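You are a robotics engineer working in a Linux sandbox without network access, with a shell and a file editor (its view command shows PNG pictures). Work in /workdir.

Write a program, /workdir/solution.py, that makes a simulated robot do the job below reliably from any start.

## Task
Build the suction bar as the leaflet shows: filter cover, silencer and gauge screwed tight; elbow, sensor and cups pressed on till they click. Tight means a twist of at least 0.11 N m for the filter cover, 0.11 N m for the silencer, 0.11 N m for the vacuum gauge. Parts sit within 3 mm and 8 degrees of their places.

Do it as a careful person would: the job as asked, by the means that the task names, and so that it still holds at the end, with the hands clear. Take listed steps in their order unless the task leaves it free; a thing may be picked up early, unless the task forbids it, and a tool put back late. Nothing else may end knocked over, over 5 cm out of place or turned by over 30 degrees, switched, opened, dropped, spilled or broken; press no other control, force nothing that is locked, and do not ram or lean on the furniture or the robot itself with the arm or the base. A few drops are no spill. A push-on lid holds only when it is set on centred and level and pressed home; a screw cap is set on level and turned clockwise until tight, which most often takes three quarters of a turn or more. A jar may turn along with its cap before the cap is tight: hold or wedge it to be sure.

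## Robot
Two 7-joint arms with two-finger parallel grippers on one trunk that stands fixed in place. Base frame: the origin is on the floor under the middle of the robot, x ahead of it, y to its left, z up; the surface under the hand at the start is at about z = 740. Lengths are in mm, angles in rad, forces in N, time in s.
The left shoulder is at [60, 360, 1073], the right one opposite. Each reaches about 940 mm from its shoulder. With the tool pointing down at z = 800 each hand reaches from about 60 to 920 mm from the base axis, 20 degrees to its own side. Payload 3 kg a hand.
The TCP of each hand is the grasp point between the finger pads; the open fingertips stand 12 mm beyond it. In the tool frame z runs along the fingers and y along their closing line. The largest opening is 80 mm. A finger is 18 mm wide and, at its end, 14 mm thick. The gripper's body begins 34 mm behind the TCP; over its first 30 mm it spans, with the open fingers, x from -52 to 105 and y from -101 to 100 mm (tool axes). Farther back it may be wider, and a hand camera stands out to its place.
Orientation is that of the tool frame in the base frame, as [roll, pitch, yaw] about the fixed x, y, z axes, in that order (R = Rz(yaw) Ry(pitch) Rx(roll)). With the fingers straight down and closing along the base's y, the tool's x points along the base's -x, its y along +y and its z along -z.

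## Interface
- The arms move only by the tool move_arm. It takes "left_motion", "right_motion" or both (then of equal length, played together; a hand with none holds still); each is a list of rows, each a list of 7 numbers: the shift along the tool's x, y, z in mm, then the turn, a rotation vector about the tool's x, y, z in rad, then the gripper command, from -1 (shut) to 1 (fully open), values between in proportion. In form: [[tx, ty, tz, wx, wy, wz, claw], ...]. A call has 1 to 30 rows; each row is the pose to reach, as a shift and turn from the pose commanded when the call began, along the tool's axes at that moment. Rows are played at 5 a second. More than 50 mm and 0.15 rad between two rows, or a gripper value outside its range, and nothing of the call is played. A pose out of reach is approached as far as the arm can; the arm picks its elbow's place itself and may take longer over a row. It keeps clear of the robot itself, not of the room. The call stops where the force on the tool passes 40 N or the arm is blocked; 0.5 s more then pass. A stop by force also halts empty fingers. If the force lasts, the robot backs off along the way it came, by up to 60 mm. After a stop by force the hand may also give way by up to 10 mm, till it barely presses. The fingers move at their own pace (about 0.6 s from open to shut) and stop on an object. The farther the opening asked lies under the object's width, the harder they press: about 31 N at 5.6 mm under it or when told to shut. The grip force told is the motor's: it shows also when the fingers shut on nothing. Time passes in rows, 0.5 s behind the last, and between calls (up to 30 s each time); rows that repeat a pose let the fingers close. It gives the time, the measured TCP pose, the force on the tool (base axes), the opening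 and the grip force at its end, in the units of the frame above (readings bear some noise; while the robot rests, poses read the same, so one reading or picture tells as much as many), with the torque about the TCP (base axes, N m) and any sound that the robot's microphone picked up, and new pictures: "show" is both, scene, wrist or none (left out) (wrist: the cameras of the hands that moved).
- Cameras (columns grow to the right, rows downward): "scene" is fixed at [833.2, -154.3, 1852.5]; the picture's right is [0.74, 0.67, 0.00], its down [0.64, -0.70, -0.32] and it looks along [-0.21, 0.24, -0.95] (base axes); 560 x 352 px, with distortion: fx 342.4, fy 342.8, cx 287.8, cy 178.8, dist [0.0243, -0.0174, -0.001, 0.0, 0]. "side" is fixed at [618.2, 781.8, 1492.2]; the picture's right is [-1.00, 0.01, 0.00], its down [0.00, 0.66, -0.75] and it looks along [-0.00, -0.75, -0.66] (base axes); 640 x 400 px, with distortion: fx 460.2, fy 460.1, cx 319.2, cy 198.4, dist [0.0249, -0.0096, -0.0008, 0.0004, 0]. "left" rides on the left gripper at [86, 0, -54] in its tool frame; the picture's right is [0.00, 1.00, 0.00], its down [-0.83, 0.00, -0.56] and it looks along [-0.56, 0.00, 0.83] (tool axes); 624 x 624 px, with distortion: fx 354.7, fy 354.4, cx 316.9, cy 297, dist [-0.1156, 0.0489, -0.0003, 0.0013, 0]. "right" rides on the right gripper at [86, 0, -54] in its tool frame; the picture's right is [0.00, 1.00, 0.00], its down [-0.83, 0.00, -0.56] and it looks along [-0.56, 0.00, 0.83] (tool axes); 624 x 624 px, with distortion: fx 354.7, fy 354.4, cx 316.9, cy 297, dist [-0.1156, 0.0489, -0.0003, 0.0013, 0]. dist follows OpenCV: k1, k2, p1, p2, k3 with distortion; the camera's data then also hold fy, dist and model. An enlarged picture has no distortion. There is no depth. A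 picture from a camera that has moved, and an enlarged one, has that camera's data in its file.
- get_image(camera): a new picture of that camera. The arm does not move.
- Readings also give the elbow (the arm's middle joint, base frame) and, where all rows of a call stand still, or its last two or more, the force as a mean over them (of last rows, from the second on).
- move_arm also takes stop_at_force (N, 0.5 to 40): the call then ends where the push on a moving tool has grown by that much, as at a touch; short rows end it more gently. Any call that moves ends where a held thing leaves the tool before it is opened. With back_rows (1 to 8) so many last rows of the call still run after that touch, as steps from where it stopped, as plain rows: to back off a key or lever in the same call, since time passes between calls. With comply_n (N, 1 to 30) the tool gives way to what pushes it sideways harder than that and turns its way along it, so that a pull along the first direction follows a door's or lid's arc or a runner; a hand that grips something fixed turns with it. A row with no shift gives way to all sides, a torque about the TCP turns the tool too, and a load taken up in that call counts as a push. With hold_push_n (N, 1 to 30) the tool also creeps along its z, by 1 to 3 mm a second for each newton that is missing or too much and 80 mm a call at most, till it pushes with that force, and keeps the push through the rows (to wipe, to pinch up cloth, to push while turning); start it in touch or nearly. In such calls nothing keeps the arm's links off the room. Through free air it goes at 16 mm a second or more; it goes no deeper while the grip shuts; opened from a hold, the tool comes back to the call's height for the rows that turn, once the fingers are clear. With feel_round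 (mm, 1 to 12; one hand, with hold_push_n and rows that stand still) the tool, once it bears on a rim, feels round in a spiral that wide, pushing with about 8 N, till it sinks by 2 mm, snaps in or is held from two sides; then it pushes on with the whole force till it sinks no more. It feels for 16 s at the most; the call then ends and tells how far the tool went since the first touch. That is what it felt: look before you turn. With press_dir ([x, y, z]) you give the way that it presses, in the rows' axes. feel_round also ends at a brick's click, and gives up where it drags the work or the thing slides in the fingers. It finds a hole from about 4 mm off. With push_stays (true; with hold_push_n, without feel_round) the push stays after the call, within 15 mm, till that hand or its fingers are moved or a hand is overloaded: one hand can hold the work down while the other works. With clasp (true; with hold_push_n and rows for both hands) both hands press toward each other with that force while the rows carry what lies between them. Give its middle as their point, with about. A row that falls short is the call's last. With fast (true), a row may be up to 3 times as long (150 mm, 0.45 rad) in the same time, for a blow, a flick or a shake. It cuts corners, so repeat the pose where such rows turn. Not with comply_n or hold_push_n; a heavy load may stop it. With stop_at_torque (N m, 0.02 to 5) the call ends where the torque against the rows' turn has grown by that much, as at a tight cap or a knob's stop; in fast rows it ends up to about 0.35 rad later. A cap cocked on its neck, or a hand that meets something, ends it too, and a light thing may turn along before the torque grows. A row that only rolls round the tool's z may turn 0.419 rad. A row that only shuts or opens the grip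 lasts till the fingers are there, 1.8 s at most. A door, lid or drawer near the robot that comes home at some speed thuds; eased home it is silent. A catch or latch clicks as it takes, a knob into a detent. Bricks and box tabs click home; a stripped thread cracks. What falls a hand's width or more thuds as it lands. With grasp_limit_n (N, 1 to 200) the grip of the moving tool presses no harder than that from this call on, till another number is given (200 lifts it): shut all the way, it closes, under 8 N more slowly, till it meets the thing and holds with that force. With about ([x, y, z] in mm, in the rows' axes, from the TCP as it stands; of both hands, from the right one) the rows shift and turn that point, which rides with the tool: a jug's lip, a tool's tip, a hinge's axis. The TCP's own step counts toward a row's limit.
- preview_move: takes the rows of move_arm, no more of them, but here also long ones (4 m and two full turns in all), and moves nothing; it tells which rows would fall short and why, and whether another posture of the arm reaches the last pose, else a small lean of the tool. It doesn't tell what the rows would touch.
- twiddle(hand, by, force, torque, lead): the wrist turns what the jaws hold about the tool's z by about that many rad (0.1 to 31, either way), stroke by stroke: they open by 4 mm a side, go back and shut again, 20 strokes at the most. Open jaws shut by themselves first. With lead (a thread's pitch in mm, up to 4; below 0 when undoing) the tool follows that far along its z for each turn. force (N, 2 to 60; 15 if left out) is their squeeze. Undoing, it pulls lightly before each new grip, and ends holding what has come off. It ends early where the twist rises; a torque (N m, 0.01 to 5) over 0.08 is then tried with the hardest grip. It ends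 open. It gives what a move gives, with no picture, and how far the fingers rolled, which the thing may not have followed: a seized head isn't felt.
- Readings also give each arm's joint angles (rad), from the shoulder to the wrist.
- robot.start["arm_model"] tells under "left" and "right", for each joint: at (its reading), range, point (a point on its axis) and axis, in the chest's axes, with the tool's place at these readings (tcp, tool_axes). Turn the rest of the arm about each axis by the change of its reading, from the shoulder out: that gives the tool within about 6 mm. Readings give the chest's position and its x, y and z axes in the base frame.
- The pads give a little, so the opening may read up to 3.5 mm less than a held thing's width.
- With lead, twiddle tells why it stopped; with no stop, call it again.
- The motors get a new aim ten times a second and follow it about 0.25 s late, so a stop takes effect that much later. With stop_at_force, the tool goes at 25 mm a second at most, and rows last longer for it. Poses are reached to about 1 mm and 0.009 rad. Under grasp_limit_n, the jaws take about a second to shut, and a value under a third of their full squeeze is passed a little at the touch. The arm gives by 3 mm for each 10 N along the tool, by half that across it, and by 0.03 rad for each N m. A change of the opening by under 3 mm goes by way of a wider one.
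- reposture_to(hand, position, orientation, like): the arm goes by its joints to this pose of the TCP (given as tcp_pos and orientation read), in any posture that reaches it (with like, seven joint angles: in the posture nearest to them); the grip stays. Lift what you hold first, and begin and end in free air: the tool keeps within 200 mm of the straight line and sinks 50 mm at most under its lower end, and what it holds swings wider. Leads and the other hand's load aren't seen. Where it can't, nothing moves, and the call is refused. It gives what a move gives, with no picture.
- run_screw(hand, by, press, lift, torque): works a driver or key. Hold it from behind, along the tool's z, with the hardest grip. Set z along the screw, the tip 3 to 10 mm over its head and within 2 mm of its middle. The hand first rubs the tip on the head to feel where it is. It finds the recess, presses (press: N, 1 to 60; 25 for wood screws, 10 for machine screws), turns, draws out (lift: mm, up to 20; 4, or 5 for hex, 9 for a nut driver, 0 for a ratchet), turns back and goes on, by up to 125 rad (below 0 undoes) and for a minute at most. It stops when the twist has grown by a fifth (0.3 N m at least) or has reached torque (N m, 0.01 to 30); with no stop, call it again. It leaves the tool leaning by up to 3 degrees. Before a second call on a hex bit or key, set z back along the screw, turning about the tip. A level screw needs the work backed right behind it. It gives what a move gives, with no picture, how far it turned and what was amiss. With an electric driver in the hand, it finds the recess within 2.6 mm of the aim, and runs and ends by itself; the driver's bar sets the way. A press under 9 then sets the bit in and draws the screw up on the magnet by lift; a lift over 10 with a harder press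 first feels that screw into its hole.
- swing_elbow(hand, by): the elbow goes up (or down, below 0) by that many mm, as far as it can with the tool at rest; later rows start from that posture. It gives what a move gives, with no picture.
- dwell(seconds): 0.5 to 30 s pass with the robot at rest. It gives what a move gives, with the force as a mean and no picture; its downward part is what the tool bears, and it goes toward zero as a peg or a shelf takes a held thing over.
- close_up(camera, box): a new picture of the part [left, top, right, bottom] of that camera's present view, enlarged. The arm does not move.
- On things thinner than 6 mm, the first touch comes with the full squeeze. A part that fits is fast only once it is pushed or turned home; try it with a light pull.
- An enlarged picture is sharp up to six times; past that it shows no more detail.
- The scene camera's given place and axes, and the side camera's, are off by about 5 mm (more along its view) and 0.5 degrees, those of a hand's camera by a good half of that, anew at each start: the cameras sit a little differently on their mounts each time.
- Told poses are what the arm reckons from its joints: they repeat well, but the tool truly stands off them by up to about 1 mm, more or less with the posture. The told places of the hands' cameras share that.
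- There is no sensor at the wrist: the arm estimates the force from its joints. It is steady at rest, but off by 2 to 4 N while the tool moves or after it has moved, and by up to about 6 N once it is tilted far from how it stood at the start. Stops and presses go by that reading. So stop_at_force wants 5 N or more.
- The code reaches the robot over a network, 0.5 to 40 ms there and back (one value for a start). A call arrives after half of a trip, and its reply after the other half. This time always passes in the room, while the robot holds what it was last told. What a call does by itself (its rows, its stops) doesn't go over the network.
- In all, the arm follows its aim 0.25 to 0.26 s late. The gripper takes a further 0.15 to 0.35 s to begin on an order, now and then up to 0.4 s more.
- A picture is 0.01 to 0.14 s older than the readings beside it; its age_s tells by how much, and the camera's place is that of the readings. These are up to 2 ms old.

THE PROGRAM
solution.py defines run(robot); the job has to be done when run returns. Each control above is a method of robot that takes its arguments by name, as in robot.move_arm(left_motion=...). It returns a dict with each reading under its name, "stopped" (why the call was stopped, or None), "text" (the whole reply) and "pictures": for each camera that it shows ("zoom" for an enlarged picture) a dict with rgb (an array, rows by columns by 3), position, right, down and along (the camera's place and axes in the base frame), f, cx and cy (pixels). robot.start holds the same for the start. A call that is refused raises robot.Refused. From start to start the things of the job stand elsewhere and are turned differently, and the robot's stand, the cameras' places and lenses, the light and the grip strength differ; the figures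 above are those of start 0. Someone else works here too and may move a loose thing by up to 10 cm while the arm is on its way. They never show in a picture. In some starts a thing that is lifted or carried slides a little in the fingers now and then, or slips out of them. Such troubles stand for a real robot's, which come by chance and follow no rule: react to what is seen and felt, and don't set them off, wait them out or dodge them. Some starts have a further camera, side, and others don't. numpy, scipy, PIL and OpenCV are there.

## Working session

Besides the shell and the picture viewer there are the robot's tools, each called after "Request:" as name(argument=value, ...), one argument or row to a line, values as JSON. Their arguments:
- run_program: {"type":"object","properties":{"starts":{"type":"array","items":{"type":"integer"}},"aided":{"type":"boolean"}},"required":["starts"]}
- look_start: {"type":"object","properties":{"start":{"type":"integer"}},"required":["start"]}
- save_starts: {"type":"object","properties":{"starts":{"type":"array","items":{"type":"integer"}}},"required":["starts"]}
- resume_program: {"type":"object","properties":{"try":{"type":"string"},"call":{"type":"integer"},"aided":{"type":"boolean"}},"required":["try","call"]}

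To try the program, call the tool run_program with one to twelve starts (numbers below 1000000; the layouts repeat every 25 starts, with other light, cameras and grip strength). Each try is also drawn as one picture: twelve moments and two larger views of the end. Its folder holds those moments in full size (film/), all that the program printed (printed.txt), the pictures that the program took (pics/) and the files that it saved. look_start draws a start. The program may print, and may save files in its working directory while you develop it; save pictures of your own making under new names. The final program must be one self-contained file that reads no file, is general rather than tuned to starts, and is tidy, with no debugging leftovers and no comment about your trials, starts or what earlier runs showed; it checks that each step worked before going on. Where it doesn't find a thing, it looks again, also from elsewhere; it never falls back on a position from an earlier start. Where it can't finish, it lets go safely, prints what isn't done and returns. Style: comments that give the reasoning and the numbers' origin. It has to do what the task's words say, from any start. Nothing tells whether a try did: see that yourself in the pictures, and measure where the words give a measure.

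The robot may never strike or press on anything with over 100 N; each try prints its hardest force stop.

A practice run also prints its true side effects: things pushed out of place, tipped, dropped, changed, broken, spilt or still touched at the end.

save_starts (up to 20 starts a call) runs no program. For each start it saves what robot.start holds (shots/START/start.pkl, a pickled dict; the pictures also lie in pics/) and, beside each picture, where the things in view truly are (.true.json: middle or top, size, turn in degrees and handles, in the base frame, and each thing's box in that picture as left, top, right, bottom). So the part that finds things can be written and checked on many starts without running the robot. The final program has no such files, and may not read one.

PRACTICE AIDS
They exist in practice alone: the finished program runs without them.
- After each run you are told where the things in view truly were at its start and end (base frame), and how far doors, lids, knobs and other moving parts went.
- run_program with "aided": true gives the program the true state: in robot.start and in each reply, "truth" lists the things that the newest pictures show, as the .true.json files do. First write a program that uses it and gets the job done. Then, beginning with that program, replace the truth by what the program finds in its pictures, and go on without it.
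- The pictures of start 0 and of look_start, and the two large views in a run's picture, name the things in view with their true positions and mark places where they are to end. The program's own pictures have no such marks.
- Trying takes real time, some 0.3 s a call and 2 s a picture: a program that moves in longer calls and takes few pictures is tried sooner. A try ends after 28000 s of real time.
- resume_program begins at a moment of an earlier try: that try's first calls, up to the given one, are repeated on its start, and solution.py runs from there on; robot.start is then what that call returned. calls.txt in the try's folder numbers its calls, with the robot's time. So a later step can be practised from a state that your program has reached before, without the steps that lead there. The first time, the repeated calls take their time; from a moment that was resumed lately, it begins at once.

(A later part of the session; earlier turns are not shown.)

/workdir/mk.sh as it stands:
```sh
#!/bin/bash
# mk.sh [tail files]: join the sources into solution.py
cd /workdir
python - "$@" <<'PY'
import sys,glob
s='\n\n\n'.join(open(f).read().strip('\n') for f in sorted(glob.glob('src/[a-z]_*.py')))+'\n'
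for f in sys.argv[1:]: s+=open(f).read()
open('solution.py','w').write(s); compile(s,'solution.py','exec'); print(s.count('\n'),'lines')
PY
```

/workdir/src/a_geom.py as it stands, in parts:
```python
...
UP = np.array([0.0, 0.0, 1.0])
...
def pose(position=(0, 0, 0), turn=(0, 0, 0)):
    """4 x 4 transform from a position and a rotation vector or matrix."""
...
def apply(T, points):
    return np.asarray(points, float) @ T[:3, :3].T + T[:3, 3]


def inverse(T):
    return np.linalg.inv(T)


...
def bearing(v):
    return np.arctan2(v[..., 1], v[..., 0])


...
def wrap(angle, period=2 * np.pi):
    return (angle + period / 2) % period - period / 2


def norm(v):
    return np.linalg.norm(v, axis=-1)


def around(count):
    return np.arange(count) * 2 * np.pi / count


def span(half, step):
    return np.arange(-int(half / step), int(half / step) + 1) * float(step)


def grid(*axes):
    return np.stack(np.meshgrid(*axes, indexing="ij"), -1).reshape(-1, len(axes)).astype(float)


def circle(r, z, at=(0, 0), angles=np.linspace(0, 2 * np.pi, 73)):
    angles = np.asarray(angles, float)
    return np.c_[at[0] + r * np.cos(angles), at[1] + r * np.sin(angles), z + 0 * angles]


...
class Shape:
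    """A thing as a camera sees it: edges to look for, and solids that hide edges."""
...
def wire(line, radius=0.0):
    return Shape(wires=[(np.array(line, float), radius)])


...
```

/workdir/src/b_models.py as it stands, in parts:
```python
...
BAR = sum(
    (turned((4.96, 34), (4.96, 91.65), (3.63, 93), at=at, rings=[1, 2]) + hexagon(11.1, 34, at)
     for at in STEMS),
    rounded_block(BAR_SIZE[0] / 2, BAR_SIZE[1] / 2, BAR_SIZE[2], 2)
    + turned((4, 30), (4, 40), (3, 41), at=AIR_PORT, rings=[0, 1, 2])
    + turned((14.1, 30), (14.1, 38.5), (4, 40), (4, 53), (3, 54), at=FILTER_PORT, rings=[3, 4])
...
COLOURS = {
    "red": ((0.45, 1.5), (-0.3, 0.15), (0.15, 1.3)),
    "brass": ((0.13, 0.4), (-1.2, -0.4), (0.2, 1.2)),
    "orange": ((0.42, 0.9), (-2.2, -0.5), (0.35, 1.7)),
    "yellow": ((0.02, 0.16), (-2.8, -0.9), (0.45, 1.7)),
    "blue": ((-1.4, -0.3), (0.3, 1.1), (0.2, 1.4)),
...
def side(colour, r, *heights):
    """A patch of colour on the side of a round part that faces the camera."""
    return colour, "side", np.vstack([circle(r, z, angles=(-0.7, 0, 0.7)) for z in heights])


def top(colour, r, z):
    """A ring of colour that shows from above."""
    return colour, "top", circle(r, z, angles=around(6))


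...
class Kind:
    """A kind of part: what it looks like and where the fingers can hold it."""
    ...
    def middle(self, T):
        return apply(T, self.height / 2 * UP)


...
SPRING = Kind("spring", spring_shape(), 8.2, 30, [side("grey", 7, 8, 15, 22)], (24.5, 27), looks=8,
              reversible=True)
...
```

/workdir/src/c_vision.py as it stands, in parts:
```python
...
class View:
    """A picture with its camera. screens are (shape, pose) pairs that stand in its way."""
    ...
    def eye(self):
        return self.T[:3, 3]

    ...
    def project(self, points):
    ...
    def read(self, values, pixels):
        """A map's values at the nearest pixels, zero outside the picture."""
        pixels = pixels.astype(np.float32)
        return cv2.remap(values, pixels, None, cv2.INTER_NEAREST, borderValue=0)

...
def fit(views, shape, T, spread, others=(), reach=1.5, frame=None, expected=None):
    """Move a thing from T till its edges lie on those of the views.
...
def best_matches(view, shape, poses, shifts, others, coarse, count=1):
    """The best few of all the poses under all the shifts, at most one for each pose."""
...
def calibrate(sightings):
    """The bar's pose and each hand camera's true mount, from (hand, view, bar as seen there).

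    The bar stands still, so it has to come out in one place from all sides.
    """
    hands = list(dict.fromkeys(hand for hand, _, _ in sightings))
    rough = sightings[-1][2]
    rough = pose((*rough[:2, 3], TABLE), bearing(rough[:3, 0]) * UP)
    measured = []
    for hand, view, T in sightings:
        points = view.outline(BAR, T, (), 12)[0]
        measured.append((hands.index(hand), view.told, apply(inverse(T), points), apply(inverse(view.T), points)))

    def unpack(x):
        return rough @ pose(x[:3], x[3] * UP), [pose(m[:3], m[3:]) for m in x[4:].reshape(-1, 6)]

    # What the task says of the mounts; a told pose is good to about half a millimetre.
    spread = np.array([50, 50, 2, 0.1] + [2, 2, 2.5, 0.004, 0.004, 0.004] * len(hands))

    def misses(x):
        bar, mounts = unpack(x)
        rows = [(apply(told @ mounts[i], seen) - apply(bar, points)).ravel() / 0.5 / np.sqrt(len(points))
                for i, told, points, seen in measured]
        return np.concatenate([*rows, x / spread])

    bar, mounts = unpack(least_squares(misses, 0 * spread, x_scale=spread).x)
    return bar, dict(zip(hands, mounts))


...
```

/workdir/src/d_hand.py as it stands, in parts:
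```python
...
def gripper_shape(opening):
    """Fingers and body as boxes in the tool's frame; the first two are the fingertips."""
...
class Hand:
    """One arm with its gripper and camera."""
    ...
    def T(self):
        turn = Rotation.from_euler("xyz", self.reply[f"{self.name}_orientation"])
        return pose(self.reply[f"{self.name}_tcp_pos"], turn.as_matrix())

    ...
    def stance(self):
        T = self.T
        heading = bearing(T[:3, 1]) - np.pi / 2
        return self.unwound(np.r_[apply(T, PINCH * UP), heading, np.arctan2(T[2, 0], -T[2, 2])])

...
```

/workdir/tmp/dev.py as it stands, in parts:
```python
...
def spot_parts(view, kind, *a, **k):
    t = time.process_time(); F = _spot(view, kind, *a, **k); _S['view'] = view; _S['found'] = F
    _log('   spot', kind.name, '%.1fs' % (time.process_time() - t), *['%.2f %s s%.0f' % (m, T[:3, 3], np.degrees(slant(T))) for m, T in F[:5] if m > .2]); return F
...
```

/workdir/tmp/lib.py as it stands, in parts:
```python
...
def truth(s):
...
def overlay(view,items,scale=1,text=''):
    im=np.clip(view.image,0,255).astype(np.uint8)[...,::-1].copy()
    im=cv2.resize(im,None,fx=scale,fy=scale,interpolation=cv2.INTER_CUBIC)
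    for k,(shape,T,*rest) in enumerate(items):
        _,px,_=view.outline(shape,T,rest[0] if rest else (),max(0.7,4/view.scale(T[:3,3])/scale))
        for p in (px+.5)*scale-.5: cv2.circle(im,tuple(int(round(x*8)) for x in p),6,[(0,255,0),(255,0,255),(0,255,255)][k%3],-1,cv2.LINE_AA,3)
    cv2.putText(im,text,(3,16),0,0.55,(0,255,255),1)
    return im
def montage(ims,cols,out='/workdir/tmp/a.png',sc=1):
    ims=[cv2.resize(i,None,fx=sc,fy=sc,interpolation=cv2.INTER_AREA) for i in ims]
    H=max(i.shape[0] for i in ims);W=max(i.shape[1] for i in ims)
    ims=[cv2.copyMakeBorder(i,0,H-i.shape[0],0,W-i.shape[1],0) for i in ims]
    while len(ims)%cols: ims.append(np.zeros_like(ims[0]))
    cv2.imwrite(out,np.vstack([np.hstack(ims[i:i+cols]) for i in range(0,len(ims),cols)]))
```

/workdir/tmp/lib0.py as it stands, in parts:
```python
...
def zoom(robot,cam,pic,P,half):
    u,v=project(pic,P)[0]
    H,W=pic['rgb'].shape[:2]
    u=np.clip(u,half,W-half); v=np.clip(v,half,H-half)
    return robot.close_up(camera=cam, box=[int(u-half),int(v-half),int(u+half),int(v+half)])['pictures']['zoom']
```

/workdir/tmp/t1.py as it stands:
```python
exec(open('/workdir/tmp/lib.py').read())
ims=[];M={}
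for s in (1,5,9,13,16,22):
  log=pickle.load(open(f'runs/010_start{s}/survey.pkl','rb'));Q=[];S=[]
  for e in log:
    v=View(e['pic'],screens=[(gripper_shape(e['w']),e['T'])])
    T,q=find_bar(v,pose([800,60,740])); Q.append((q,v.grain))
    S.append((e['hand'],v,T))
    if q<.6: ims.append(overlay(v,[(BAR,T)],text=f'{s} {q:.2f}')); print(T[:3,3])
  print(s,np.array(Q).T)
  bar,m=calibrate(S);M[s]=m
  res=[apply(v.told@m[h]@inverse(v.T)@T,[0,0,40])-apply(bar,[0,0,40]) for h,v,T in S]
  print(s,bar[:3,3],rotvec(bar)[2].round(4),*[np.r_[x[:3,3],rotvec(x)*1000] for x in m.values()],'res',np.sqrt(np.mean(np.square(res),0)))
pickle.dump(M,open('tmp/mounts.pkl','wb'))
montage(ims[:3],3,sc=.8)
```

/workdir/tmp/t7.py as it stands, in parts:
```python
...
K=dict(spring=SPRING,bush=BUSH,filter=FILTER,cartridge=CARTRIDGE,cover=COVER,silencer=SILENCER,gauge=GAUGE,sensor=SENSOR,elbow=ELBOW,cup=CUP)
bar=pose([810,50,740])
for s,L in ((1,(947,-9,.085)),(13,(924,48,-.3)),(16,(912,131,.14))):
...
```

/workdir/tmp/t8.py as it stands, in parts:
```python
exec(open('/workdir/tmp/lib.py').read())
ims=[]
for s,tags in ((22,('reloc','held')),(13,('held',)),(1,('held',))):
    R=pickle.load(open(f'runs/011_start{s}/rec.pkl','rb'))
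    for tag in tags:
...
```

```bash
cd /workdir && grep -oh "stopped in row [^]]*" runs/007_start0/printed.txt runs/008_start0/printed.txt | sed 's/row [0-9]*//' | cut -c1-330 | sort | uniq -c | sort -rn | head -6
cat > tmp/exp2.py <<'EOF'

def run(robot):
    np.set_printoptions(precision=2, suppress=True, linewidth=200)
    h=Hand(robot,'left'); L=open('log.txt','w',buffering=1)
    def mv(rows,**k):
        h.reply=robot.move_arm(left_motion=[[float(x) for x in r] for r in rows],**k); return h.reply
    def cover():
        r=robot.get_image(camera='left'); return [(t['yaw'],t['foot_top_z'][0]) for t in r['truth'] if 'cover' in t['name']]
    op=2*44/80-1
    mv([[0]*6+[.4]]); mv([[0,0,-1,0,0,0,.4]]); mv([[*apply(inverse(h.T),[788,132,809]),0,0,0,op]])
    stops=0
    for F,tq,pace,n in [(15,.1,.2,10)]*5+[(15,.1,.1,8),(15,.15,.1,8),(15,.2,.1,8),(15,.3,.1,8),(200,.15,.05,12),(200,.2,.1,8),(200,.3,.1,8),(200,.45,.1,8),(200,.2,.4,3),(200,.7,.1,8),(200,1.5,.2,5)]:
        mv([[0]*6+[-1]],grasp_limit_n=F); a=h.stance[3]; m0=h.reply['left_moment'][2]
        r=mv([[0,0,0,0,0,pace*(i+1),-1] for i in range(n)],stop_at_torque=tq); d=a-h.stance[3]
        stops+=bool(r['stopped'])
        print(F,tq,pace,'rolled %.2f of %.2f'%(d,pace*n),h.T[:3,3],'M',m0,r['left_moment'][2],r.get('heard'),cover(),r['stopped'] if stops==1 else bool(r['stopped']),file=L)
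        mv([[0]*6+[op]]); mv([[0,0,0,0,0,-d*(i+1)/5,op] for i in range(5)])
    mv([[0,0,-45,0,0,0,op]])
EOF
./mk.sh tmp/exp2.py
```

```text
     14 stopped in  (left hand): the force on the tool changed by as much as was asked; the commanded pose now lies on the row's line, as far along as the tool got"
      2 stopped in  (left hand): the force on the tool passed its limit at 40 N (the readings are from after the stop); the commanded pose is now the measured one'
      1 stopped in  (right hand): the force on the tool changed by as much as was asked; the commanded pose now lies on the row's line, as far along as the tool got"
1282 lines
```

Request:
resume_program(
  try="011_start22",
  call=222,
  aided=true,
)

```text
start 22: the program ran to its end; ended at 485 s after 85 calls; force stops 0; side effects: none; picture: runs/014_start22/film.png
truly, at the start (base frame, mm): coil spring middle [723.0, 378.0, 763.0], turned -79.0 degrees; brass bush middle [733.0, 327.0, 757.0], turned -79.0 degrees; coil spring middle [768.0, 387.0, 763.0], turned -79.0 degrees; brass bush middle [778.0, 336.0, 757.0], turned -79.0 degrees; coil spring middle [813.0, 395.0, 763.0], turned -79.0 degrees; brass bush middle [823.0, 344.0, 757.0], turned -79.0 degrees; coil spring middle [859.0, 404.0, 763.0], turned -79.0 degrees; brass bush middle [869.0, 353.0, 757.0], turned -79.0 degrees; white filter middle [692.0, 163.0, 761.0], turned -98.0 degrees; ejector cartridge middle [675.0, 44.0, 766.0], turned -98.0 degrees; suction cup middle [710.0, -282.0, 765.0], turned -53.0 degrees; suction cup middle [782.0, -228.0, 765.0], turned -53.0 degrees; suction cup middle [757.0, -344.0, 765.0], turned -53.0 degrees; suction cup middle [829.0, -290.0, 765.0], turned -53.0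 degrees; air elbow middle [701.0, 228.0, 763.0], turned -98.0 degrees; filter cover middle [683.0, 103.0, 769.0], turned -98.0 degrees
truly, at the end (base frame, mm): coil spring middle [834.0, 186.0, 789.0], turned -89.0 degrees; brass bush middle [834.0, 186.0, 813.0], turned -89.0 degrees; coil spring middle [834.0, 95.0, 789.0], turned -99.0 degrees; brass bush middle [834.0, 95.0, 813.0], turned -109.0 degrees; coil spring middle [859.0, 404.0, 763.0], turned -79.0 degrees; brass bush middle [834.0, -86.0, 783.0], turned -102.0 degrees; ejector cartridge middle [788.0, 50.0, 788.0], turned 163.0 degrees; suction cup middle [710.0, -282.0, 765.0], turned -53.0 degrees; suction cup middle [782.0, -228.0, 765.0], turned -53.0 degrees; suction cup middle [757.0, -344.0, 765.0], turned -53.0 degrees; suction cup middle [829.0, -290.0, 765.0], turned -53.0 degrees; air elbow middle [702.0, 229.0, 763.0], turned -98.0 degrees; filter cover middle [788.0, 132.0, 792.0], turned 3.0 degrees; silencer middle [667.0, -15.0, 767.0], turned -98.0 degrees; vacuum gauge middle [659.0, -74.0, 764.0], turned -98.0 degrees; vacuum sensor middle [651.0, -134.0, 764.0], turned -98.0 degrees
```

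```bash
cd /workdir; cat runs/014*/log.txt | cut -c1-330
```

```text
15 0.1 0.2 rolled 2.00 of 2.00 [788.3 131.9 809. ] M 0.06 -0.04 None [(-61.0, 771.0)] False
15 0.1 0.2 rolled 2.00 of 2.00 [788.3 131.8 808.5] M -0.11 -0.09 None [(-175.0, 771.0)] False
15 0.1 0.2 rolled 2.00 of 2.00 [788.5 131.3 808.3] M 0.0 -0.05 None [(70.0, 770.0)] False
15 0.1 0.2 rolled 0.97 of 2.00 [788.3 131.6 808.8] M -0.1 -0.05 None [(15.0, 770.0)] stopped in row 6 (left hand): the torque grew by the amount asked; the commanded pose is now the measured one
15 0.1 0.2 rolled 0.09 of 2.00 [788.7 131.8 808.6] M -0.07 -0.05 None [(10.0, 770.0)] True
15 0.1 0.1 rolled 0.01 of 0.80 [788.4 131.7 808.6] M -0.03 -0.05 None [(9.0, 770.0)] True
15 0.15 0.1 rolled 0.10 of 0.80 [788.4 131.6 808.6] M 0.02 -0.15 None [(6.0, 770.0)] True
15 0.2 0.1 rolled 0.05 of 0.80 [788.3 131.6 808.8] M -0.01 -0.05 None [(5.0, 770.0)] True
15 0.3 0.1 rolled 0.80 of 0.80 [788.  131.7 808.7] M 0.06 -0.05 None [(3.0, 770.0)] False
200 0.15 0.05 rolled 0.00 of 0.60 [787.9 131.5 808.8] M 0.04 -0.07 None [(3.0, 770.0)] True
200 0.2 0.1 rolled 0.00 of 0.80 [788.  131.6 808.8] M -0.02 -0.1 None [(3.0, 770.0)] True
200 0.3 0.1 rolled 0.02 of 0.80 [787.9 131.6 808.9] M -0.04 -0.14 None [(3.0, 770.0)] True
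200 0.45 0.1 rolled 0.46 of 0.80 [787.6 131.6 809.2] M -0.07 -0.08 None [(4.0, 770.0)] True
200 0.2 0.4 rolled 0.07 of 1.20 [788.  131.4 809.8] M 0.03 0.01 None [(15.0, 770.0)] True
200 0.7 0.1 rolled 0.79 of 0.80 [788.3 131.6 810.2] M -0.14 0.13 None [(2.0, 770.0)] False
200 1.5 0.2 rolled 0.99 of 1.00 [788.5 131.4 809.9] M -0.03 0.33 None [(2.0, 770.0)] False
```

```bash
cd /workdir && cat > tmp/t9.py <<'EOF'
exec(open('/workdir/tmp/lib.py').read())
from scipy.optimize import minimize
D=[]
for s in (1,13,16,22):
    for e in pickle.load(open(f'runs/011_start{s}/rec.pkl','rb')):
        if e['tag'] in('held',) and e['kind']=='spring':
            t=min((t for t in e['truth'] if 'spring' in t['name']),key=lambda t:norm(np.array(t['centre'])-SPRING.middle(e['T'])))
            D.append((View(e['pic'],e['mount'],[(gripper_shape(e['w']),e['hand'])]),e['T'],np.radians(t['yaw'])))
def shape(R=7.2,w=1.,n=8,z0=1,z1=3,z2=27,z3=29,seg=24):
    turns = np.linspace(0, n, int(round(n*seg)) + 1)
    return wire(circle(R, np.interp(turns, [0, 1, n-1, n], [z0,z1,z2,z3]), angles=2 * np.pi * turns), w) + Shape(cones=[(0, 0, 0, 6.3, 27, 6.3)])
def ev(sh,ph,ret=False):
    o=[]
    for v,T,a in D:
        T0=pose(T[:3,3],(a+ph)*UP)
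        [T1]=best_matches(v,sh,[T0],grid([0],[0],span(3,.25)),(),0.2)
        o.append(fit([v],sh,T1,(1,1,1,.005,.005,.002),reach=.6))
    return o if ret else np.mean([q for _,q in o])
for n in (7.5,8,8.5):
    print(n,np.array([ev(shape(n=n),p) for p in around(12)]))
pickle.dump(0,open('/dev/null','wb'))
EOF
time python tmp/t9.py
```

```text
7.5 [0.6  0.61 0.61 0.62 0.64 0.63 0.64 0.63 0.63 0.63 0.63 0.61]
8 [0.69 0.7  0.69 0.68 0.67 0.67 0.67 0.67 0.67 0.68 0.69 0.7 ]
8.5 [0.65 0.65 0.61 0.62 0.62 0.62 0.65 0.65 0.65 0.66 0.65 0.65]
real	0m15.523s
user	0m15.252s
sys	0m0.252s
```

```bash
cd /workdir && sed -i '/^for n in (7.5/,$d' tmp/t9.py && cat >> tmp/t9.py <<'EOF'
p=dict(R=7.2,w=1.,n=8,z0=1,z1=3,z2=27,z3=29);st=dict(R=.08,w=.06,n=.1,z0=.3,z1=.3,z2=.3,z3=.3)
best=ev(shape(**p),0)
for it in range(4):
    for k in ('R','w','z1','z2','z3','n'):
        for d in (1,-1):
            q=dict(p);q[k]+=d*st[k]/(1+it//2);e=ev(shape(**q),0)
            if e>best: best,p=e,q;break
    print(round(best,3),{k:round(v,2) for k,v in p.items()})
sh=shape(**p);print(np.array([ev(sh,a) for a in around(12)]))
ims=[]
for (v,_,_),(T,q) in list(zip(D,ev(sh,0,True)))[::3]:
    im=overlay(v,[(sh,T)],2);c=v.project(SPRING.middle(T))*2
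    ims.append(cv2.getRectSubPix(im,(440,760),tuple(map(float,c)))[::-1,::-1])
montage(ims,4)
EOF
time python tmp/t9.py
```

```text
0.729 {'R': 7.12, 'w': 1.0, 'n': 8, 'z0': 1, 'z1': 2.7, 'z2': 26.7, 'z3': 29}
0.76 {'R': 7.04, 'w': 0.94, 'n': 8, 'z0': 1, 'z1': 2.7, 'z2': 26.7, 'z3': 29}
0.77 {'R': 7.04, 'w': 0.97, 'n': 8, 'z0': 1, 'z1': 2.7, 'z2': 26.7, 'z3': 29}
0.77 {'R': 7.04, 'w': 0.97, 'n': 8, 'z0': 1, 'z1': 2.7, 'z2': 26.7, 'z3': 29}
[0.77 0.73 0.72 0.69 0.7  0.71 0.72 0.73 0.74 0.74 0.75 0.75]
real	0m22.752s
user	0m22.749s
sys	0m0.147s
```

View /workdir/tmp/a.png

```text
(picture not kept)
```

```bash
cd /workdir && cat > tmp/t10.py <<'EOF'
exec(open('/workdir/tmp/lib.py').read())
import os
def loadpic(f):
    d=json.load(open(f[:-4]+'.json')); d['rgb']=cv2.imread(f)[...,::-1]; return d
D=[]
for s in (1,13,16,22):
    R=pickle.load(open(f'runs/011_start{s}/rec.pkl','rb'));P=np.array([c for n,c,a in truth(s) if n=='spring'])
    for e in R:
        if e['tag']=='reloc' and e['kind']=='spring':
            D.append(('reloc',s,View(e['pic'],e['mount'],[(gripper_shape(e['w']),e['hand'])]),e['bar'],P,P[norm(P-e['T0'][:3,3]).argmin()],0))
    for f in sorted(glob.glob(f'runs/011_start{s}/pics/*zoom.png'))[:4]:
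        v=View(loadpic(f),R[0]['mounts'][1]); d=v.T[:3,:3]@np.r_[(312-v.centre)/v.focal,1]
        D.append(('search',s,v,R[0]['bar'],P,v.eye+d*(760-v.eye[2])/d[2],75))
_col=View.colour
def colour(self,name):
    if name!='ribbed': return _col(self,name)
    if name not in self.maps:
        grey=self.image.mean(2);mm=self.focal[0]/200
        mean=cv2.GaussianBlur(grey,(0,0),1+.8*mm)
        ripple=cv2.GaussianBlur(np.minimum(np.abs(grey-mean)/(0.06*mean+self.grain),1),(0,0),1+mm)
        self.maps[name]=np.clip(2.5*ripple-.7,0,1)
    return self.maps[name]
View.colour=colour
def coil(a,b):
    t=np.linspace(a,b,int(round((b-a)*24))+1); return wire(circle(7.04,np.interp(t,[0,1,7,8],[1,2.7,26.7,29]),angles=2*np.pi*t),.97)
core=Shape(cones=[(0,0,0,6.3,27,6.3)]);walls=Shape(walls=[(0,0,1.5,7.95,28,7.95)])
V=dict(full=coil(0,8)+core+walls+walls, ends=coil(0,1)+coil(7,8)+core+walls, half=coil(0,1)+coil(3,5)+coil(7,8)+core+walls+walls)
for n in sys.argv[1:]:
    k=Kind('spring',V[n],8,30,[side('ribbed',7,7,15,23),top('ribbed',7,28)],(24,),looks=8)
    k.patches=[k.patches[0],('ribbed','fixed',circle(5,27,angles=around(6))),('grey','fixed',np.array([(0,0,15.)]))][:2]
    R={'reloc':[],'search':[]};F=[];t=time.time()
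    for tag,s,v,bar,P,c,r in D:
        f=spot_parts(v,k,[pose((bar[2,3]+8)*UP,a*UP) for a in around(8)],c,r,[(BAR,bar)]);hit=0
        for m,T in f:
            d=P-T[:3,3];d=d[norm(d).argmin()]
            if norm(d[:2])<8: R[tag].append((m,norm(d[:2]),abs(np.degrees(wrap(bearing(T[:3,0])-truth(s)[0][2])))));hit=1
            else: F.append(m)
        if tag=='reloc' and not hit: print('miss',s)
    print(n,round(time.time()-t),'false',np.sort(F)[::-1][:5])
    for tag in R: print('  ',tag,len(R[tag]),*np.percentile(R[tag],[0,15,50,85,100],axis=0).T)
EOF
(python tmp/t10.py full half > tmp/o1.txt &  python tmp/t10.py ends > tmp/o2.txt; wait); cat tmp/o1.txt tmp/o2.txt
```

```text
full 28 false [0.46 0.44 0.41 0.39 0.38]
   reloc 27 [0.47 0.51 0.55 0.68 0.69] [0.35 0.77 1.85 2.27 2.67] [  2.9   26.96  58.   103.17 166.1 ]
   search 31 [0.15 0.42 0.55 0.63 0.65] [0.09 1.09 1.75 3.23 5.06] [  4.2   29.03  89.96 154.1  165.65]
half 21 false [0.49 0.48 0.45 0.44 0.42]
   reloc 27 [0.51 0.54 0.57 0.71 0.73] [0.2  0.73 1.78 2.37 2.7 ] [ 16.2   43.1   67.86 109.9  160.59]
   search 31 [0.15 0.47 0.59 0.65 0.67] [0.34 0.88 1.58 3.07 4.75] [  8.89  24.73  65.79 116.75 177.39]
ends 20 false [0.46 0.46 0.43 0.41 0.38]
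   reloc 27 [0.5  0.56 0.59 0.74 0.75] [0.11 0.52 1.56 2.34 2.56] [  3.41  49.93  92.25 141.64 155.67]
   search 31 [0.14 0.36 0.59 0.63 0.66] [0.51 0.9  1.58 2.9  7.73] [  0.95  29.77  58.64 142.25 166.69]
```

```bash
cd /workdir && python - <<'EOF'
s=open('src/c_vision.py').read()
s=s.replace("spread = np.array([50, 50, 2, 0.1]","spread = np.array([50, 50, 0.3, 0.1]")
open('src/c_vision.py','w').write(s)
s=open('tmp/t10.py').read()
s=s.replace("D=[]\n","D=[];M=pickle.load(open('tmp/mounts.pkl','rb'))\n").replace("e['mount']","M[s]['left']").replace("R[0]['mounts'][1]","M[s]['left']").replace("e['bar']","pose([810,50,740])").replace("R[0]['bar']","pose([810,50,740])")
s=s.replace("np.clip(2.5*ripple-.7,0,1)","np.clip(2.5*ripple-.9,0,1)*cv2.GaussianBlur(_col(self,'steel'),(0,0),1+mm)").replace("_col=View.colour","_col=View.colour;COLOURS['steel']=((-0.08, 0.15), (-0.12, 0.08), (0.25, 1.8))")
open('tmp/t10.py','w').write(s)
EOF
sed -i 's/^montage.*//' tmp/t1.py; python tmp/t1.py | grep res; (python tmp/t10.py full half > tmp/o1.txt &  python tmp/t10.py ends > tmp/o2.txt; wait); cat tmp/o1.txt tmp/o2.txt
```

```text
1 [809.57  50.41 740.04] 0.0027 [ 0.71 -0.06 -1.11 -0.9   1.86 -0.85] [ 0.48 -0.7   3.06  2.03 -0.98  0.22] res [0.51 0.62 0.21]
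5 [809.6   50.83 739.92] 0.0026 [-0.11 -1.41 -3.82 -0.62 -1.82  0.68] [-1.78 -2.84 -2.5   1.52 -0.24  1.74] res [0.33 0.61 0.25]
9 [809.85  50.27 739.95] 0.0026 [-1.46 -0.32  0.49 -1.94  1.51 -6.94] [ 0.06 -2.19  1.65 -0.4  -0.26 -8.79] res [0.71 0.4  0.27]
13 [809.96  49.66 739.92] 0.0005 [-1.35  2.14 -2.   -2.78  5.62 -1.09] [-1.7   1.03  2.06 -0.42 -1.14 -6.19] res [0.4  0.48 0.29]
16 [810.56  49.62 739.81] -0.0031 [-1.49  2.04 -3.   -1.95  0.13  0.25] [-1.68  1.   -2.81  1.75 -4.12 -2.34] res [0.82 0.45 0.14]
22 [810.77  49.11 739.81] -0.0033 [ 0.94  0.31 -1.82 -0.71  0.74  6.94] [ 1.71  0.03 -5.44 -1.92  0.22  0.82] res [0.82 0.64 0.63]
full 36 false [0.29 0.18 0.16 0.16 0.16]
   reloc 27 [0.47 0.49 0.54 0.62 0.64] [0.32 0.97 1.73 2.25 3.85] [  0.33   6.09  43.33 110.21 155.91]
   search 31 [0.14 0.41 0.56 0.62 0.65] [0.26 0.89 1.7  2.43 4.82] [ 10.58  27.59  93.09 144.94 162.96]
half 24 false [0.33 0.19 0.19 0.18 0.18]
   reloc 27 [0.5  0.53 0.57 0.66 0.67] [0.32 0.8  1.72 2.26 3.77] [  2.68   9.    44.85 115.62 176.06]
   search 31 [0.14 0.43 0.57 0.65 0.68] [0.48 0.89 1.39 2.34 4.9 ] [  7.12  20.26  66.07 119.25 179.11]
ends 25 false [0.33 0.21 0.18 0.18 0.17]
   reloc 27 [0.47 0.54 0.58 0.66 0.69] [0.27 0.65 1.35 2.07 2.31] [  1.98  12.59  63.25 146.87 175.19]
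   search 31 [0.12 0.44 0.58 0.63 0.69] [0.5  0.8  1.33 2.31 5.28] [ 25.05  33.36  61.5  131.03 176.7 ]
```

```bash
cd /workdir && python - <<'EOF'
s=open('tmp/t10.py').read()
s=s.replace("for n in sys.argv[1:]:","V['rings']=wire(circle(7.04,1.85),.97)+wire(circle(7.04,27.85),.97)+core+walls\nfor n in sys.argv[1:]:").replace("for a in around(8)]","for a in around(1 if n=='rings' else 3)]")
open('tmp/t10.py','w').write(s)
EOF
(python tmp/t10.py rings > tmp/o1.txt &  python tmp/t10.py ends > tmp/o2.txt; wait); cat tmp/o1.txt tmp/o2.txt
```

```text
rings 13 false [0.31 0.2  0.19 0.18 0.14]
   reloc 27 [0.4  0.48 0.52 0.59 0.63] [0.19 0.91 1.56 2.07 2.32] [ 74.31  77.73  83.62 112.66 117.3 ]
   search 30 [0.19 0.41 0.55 0.62 0.67] [0.51 0.81 1.35 2.13 5.31] [ 72.84  75.83  83.29 111.33 115.8 ]
ends 19 false [0.33 0.2  0.2  0.18 0.17]
   reloc 27 [0.51 0.53 0.58 0.62 0.65] [0.29 0.56 1.33 2.07 2.28] [  4.93  33.9   43.85 154.11 165.93]
   search 30 [0.13 0.43 0.57 0.63 0.69] [0.46 0.79 1.37 2.15 4.82] [  9.77  32.97  78.29 143.93 165.69]
```

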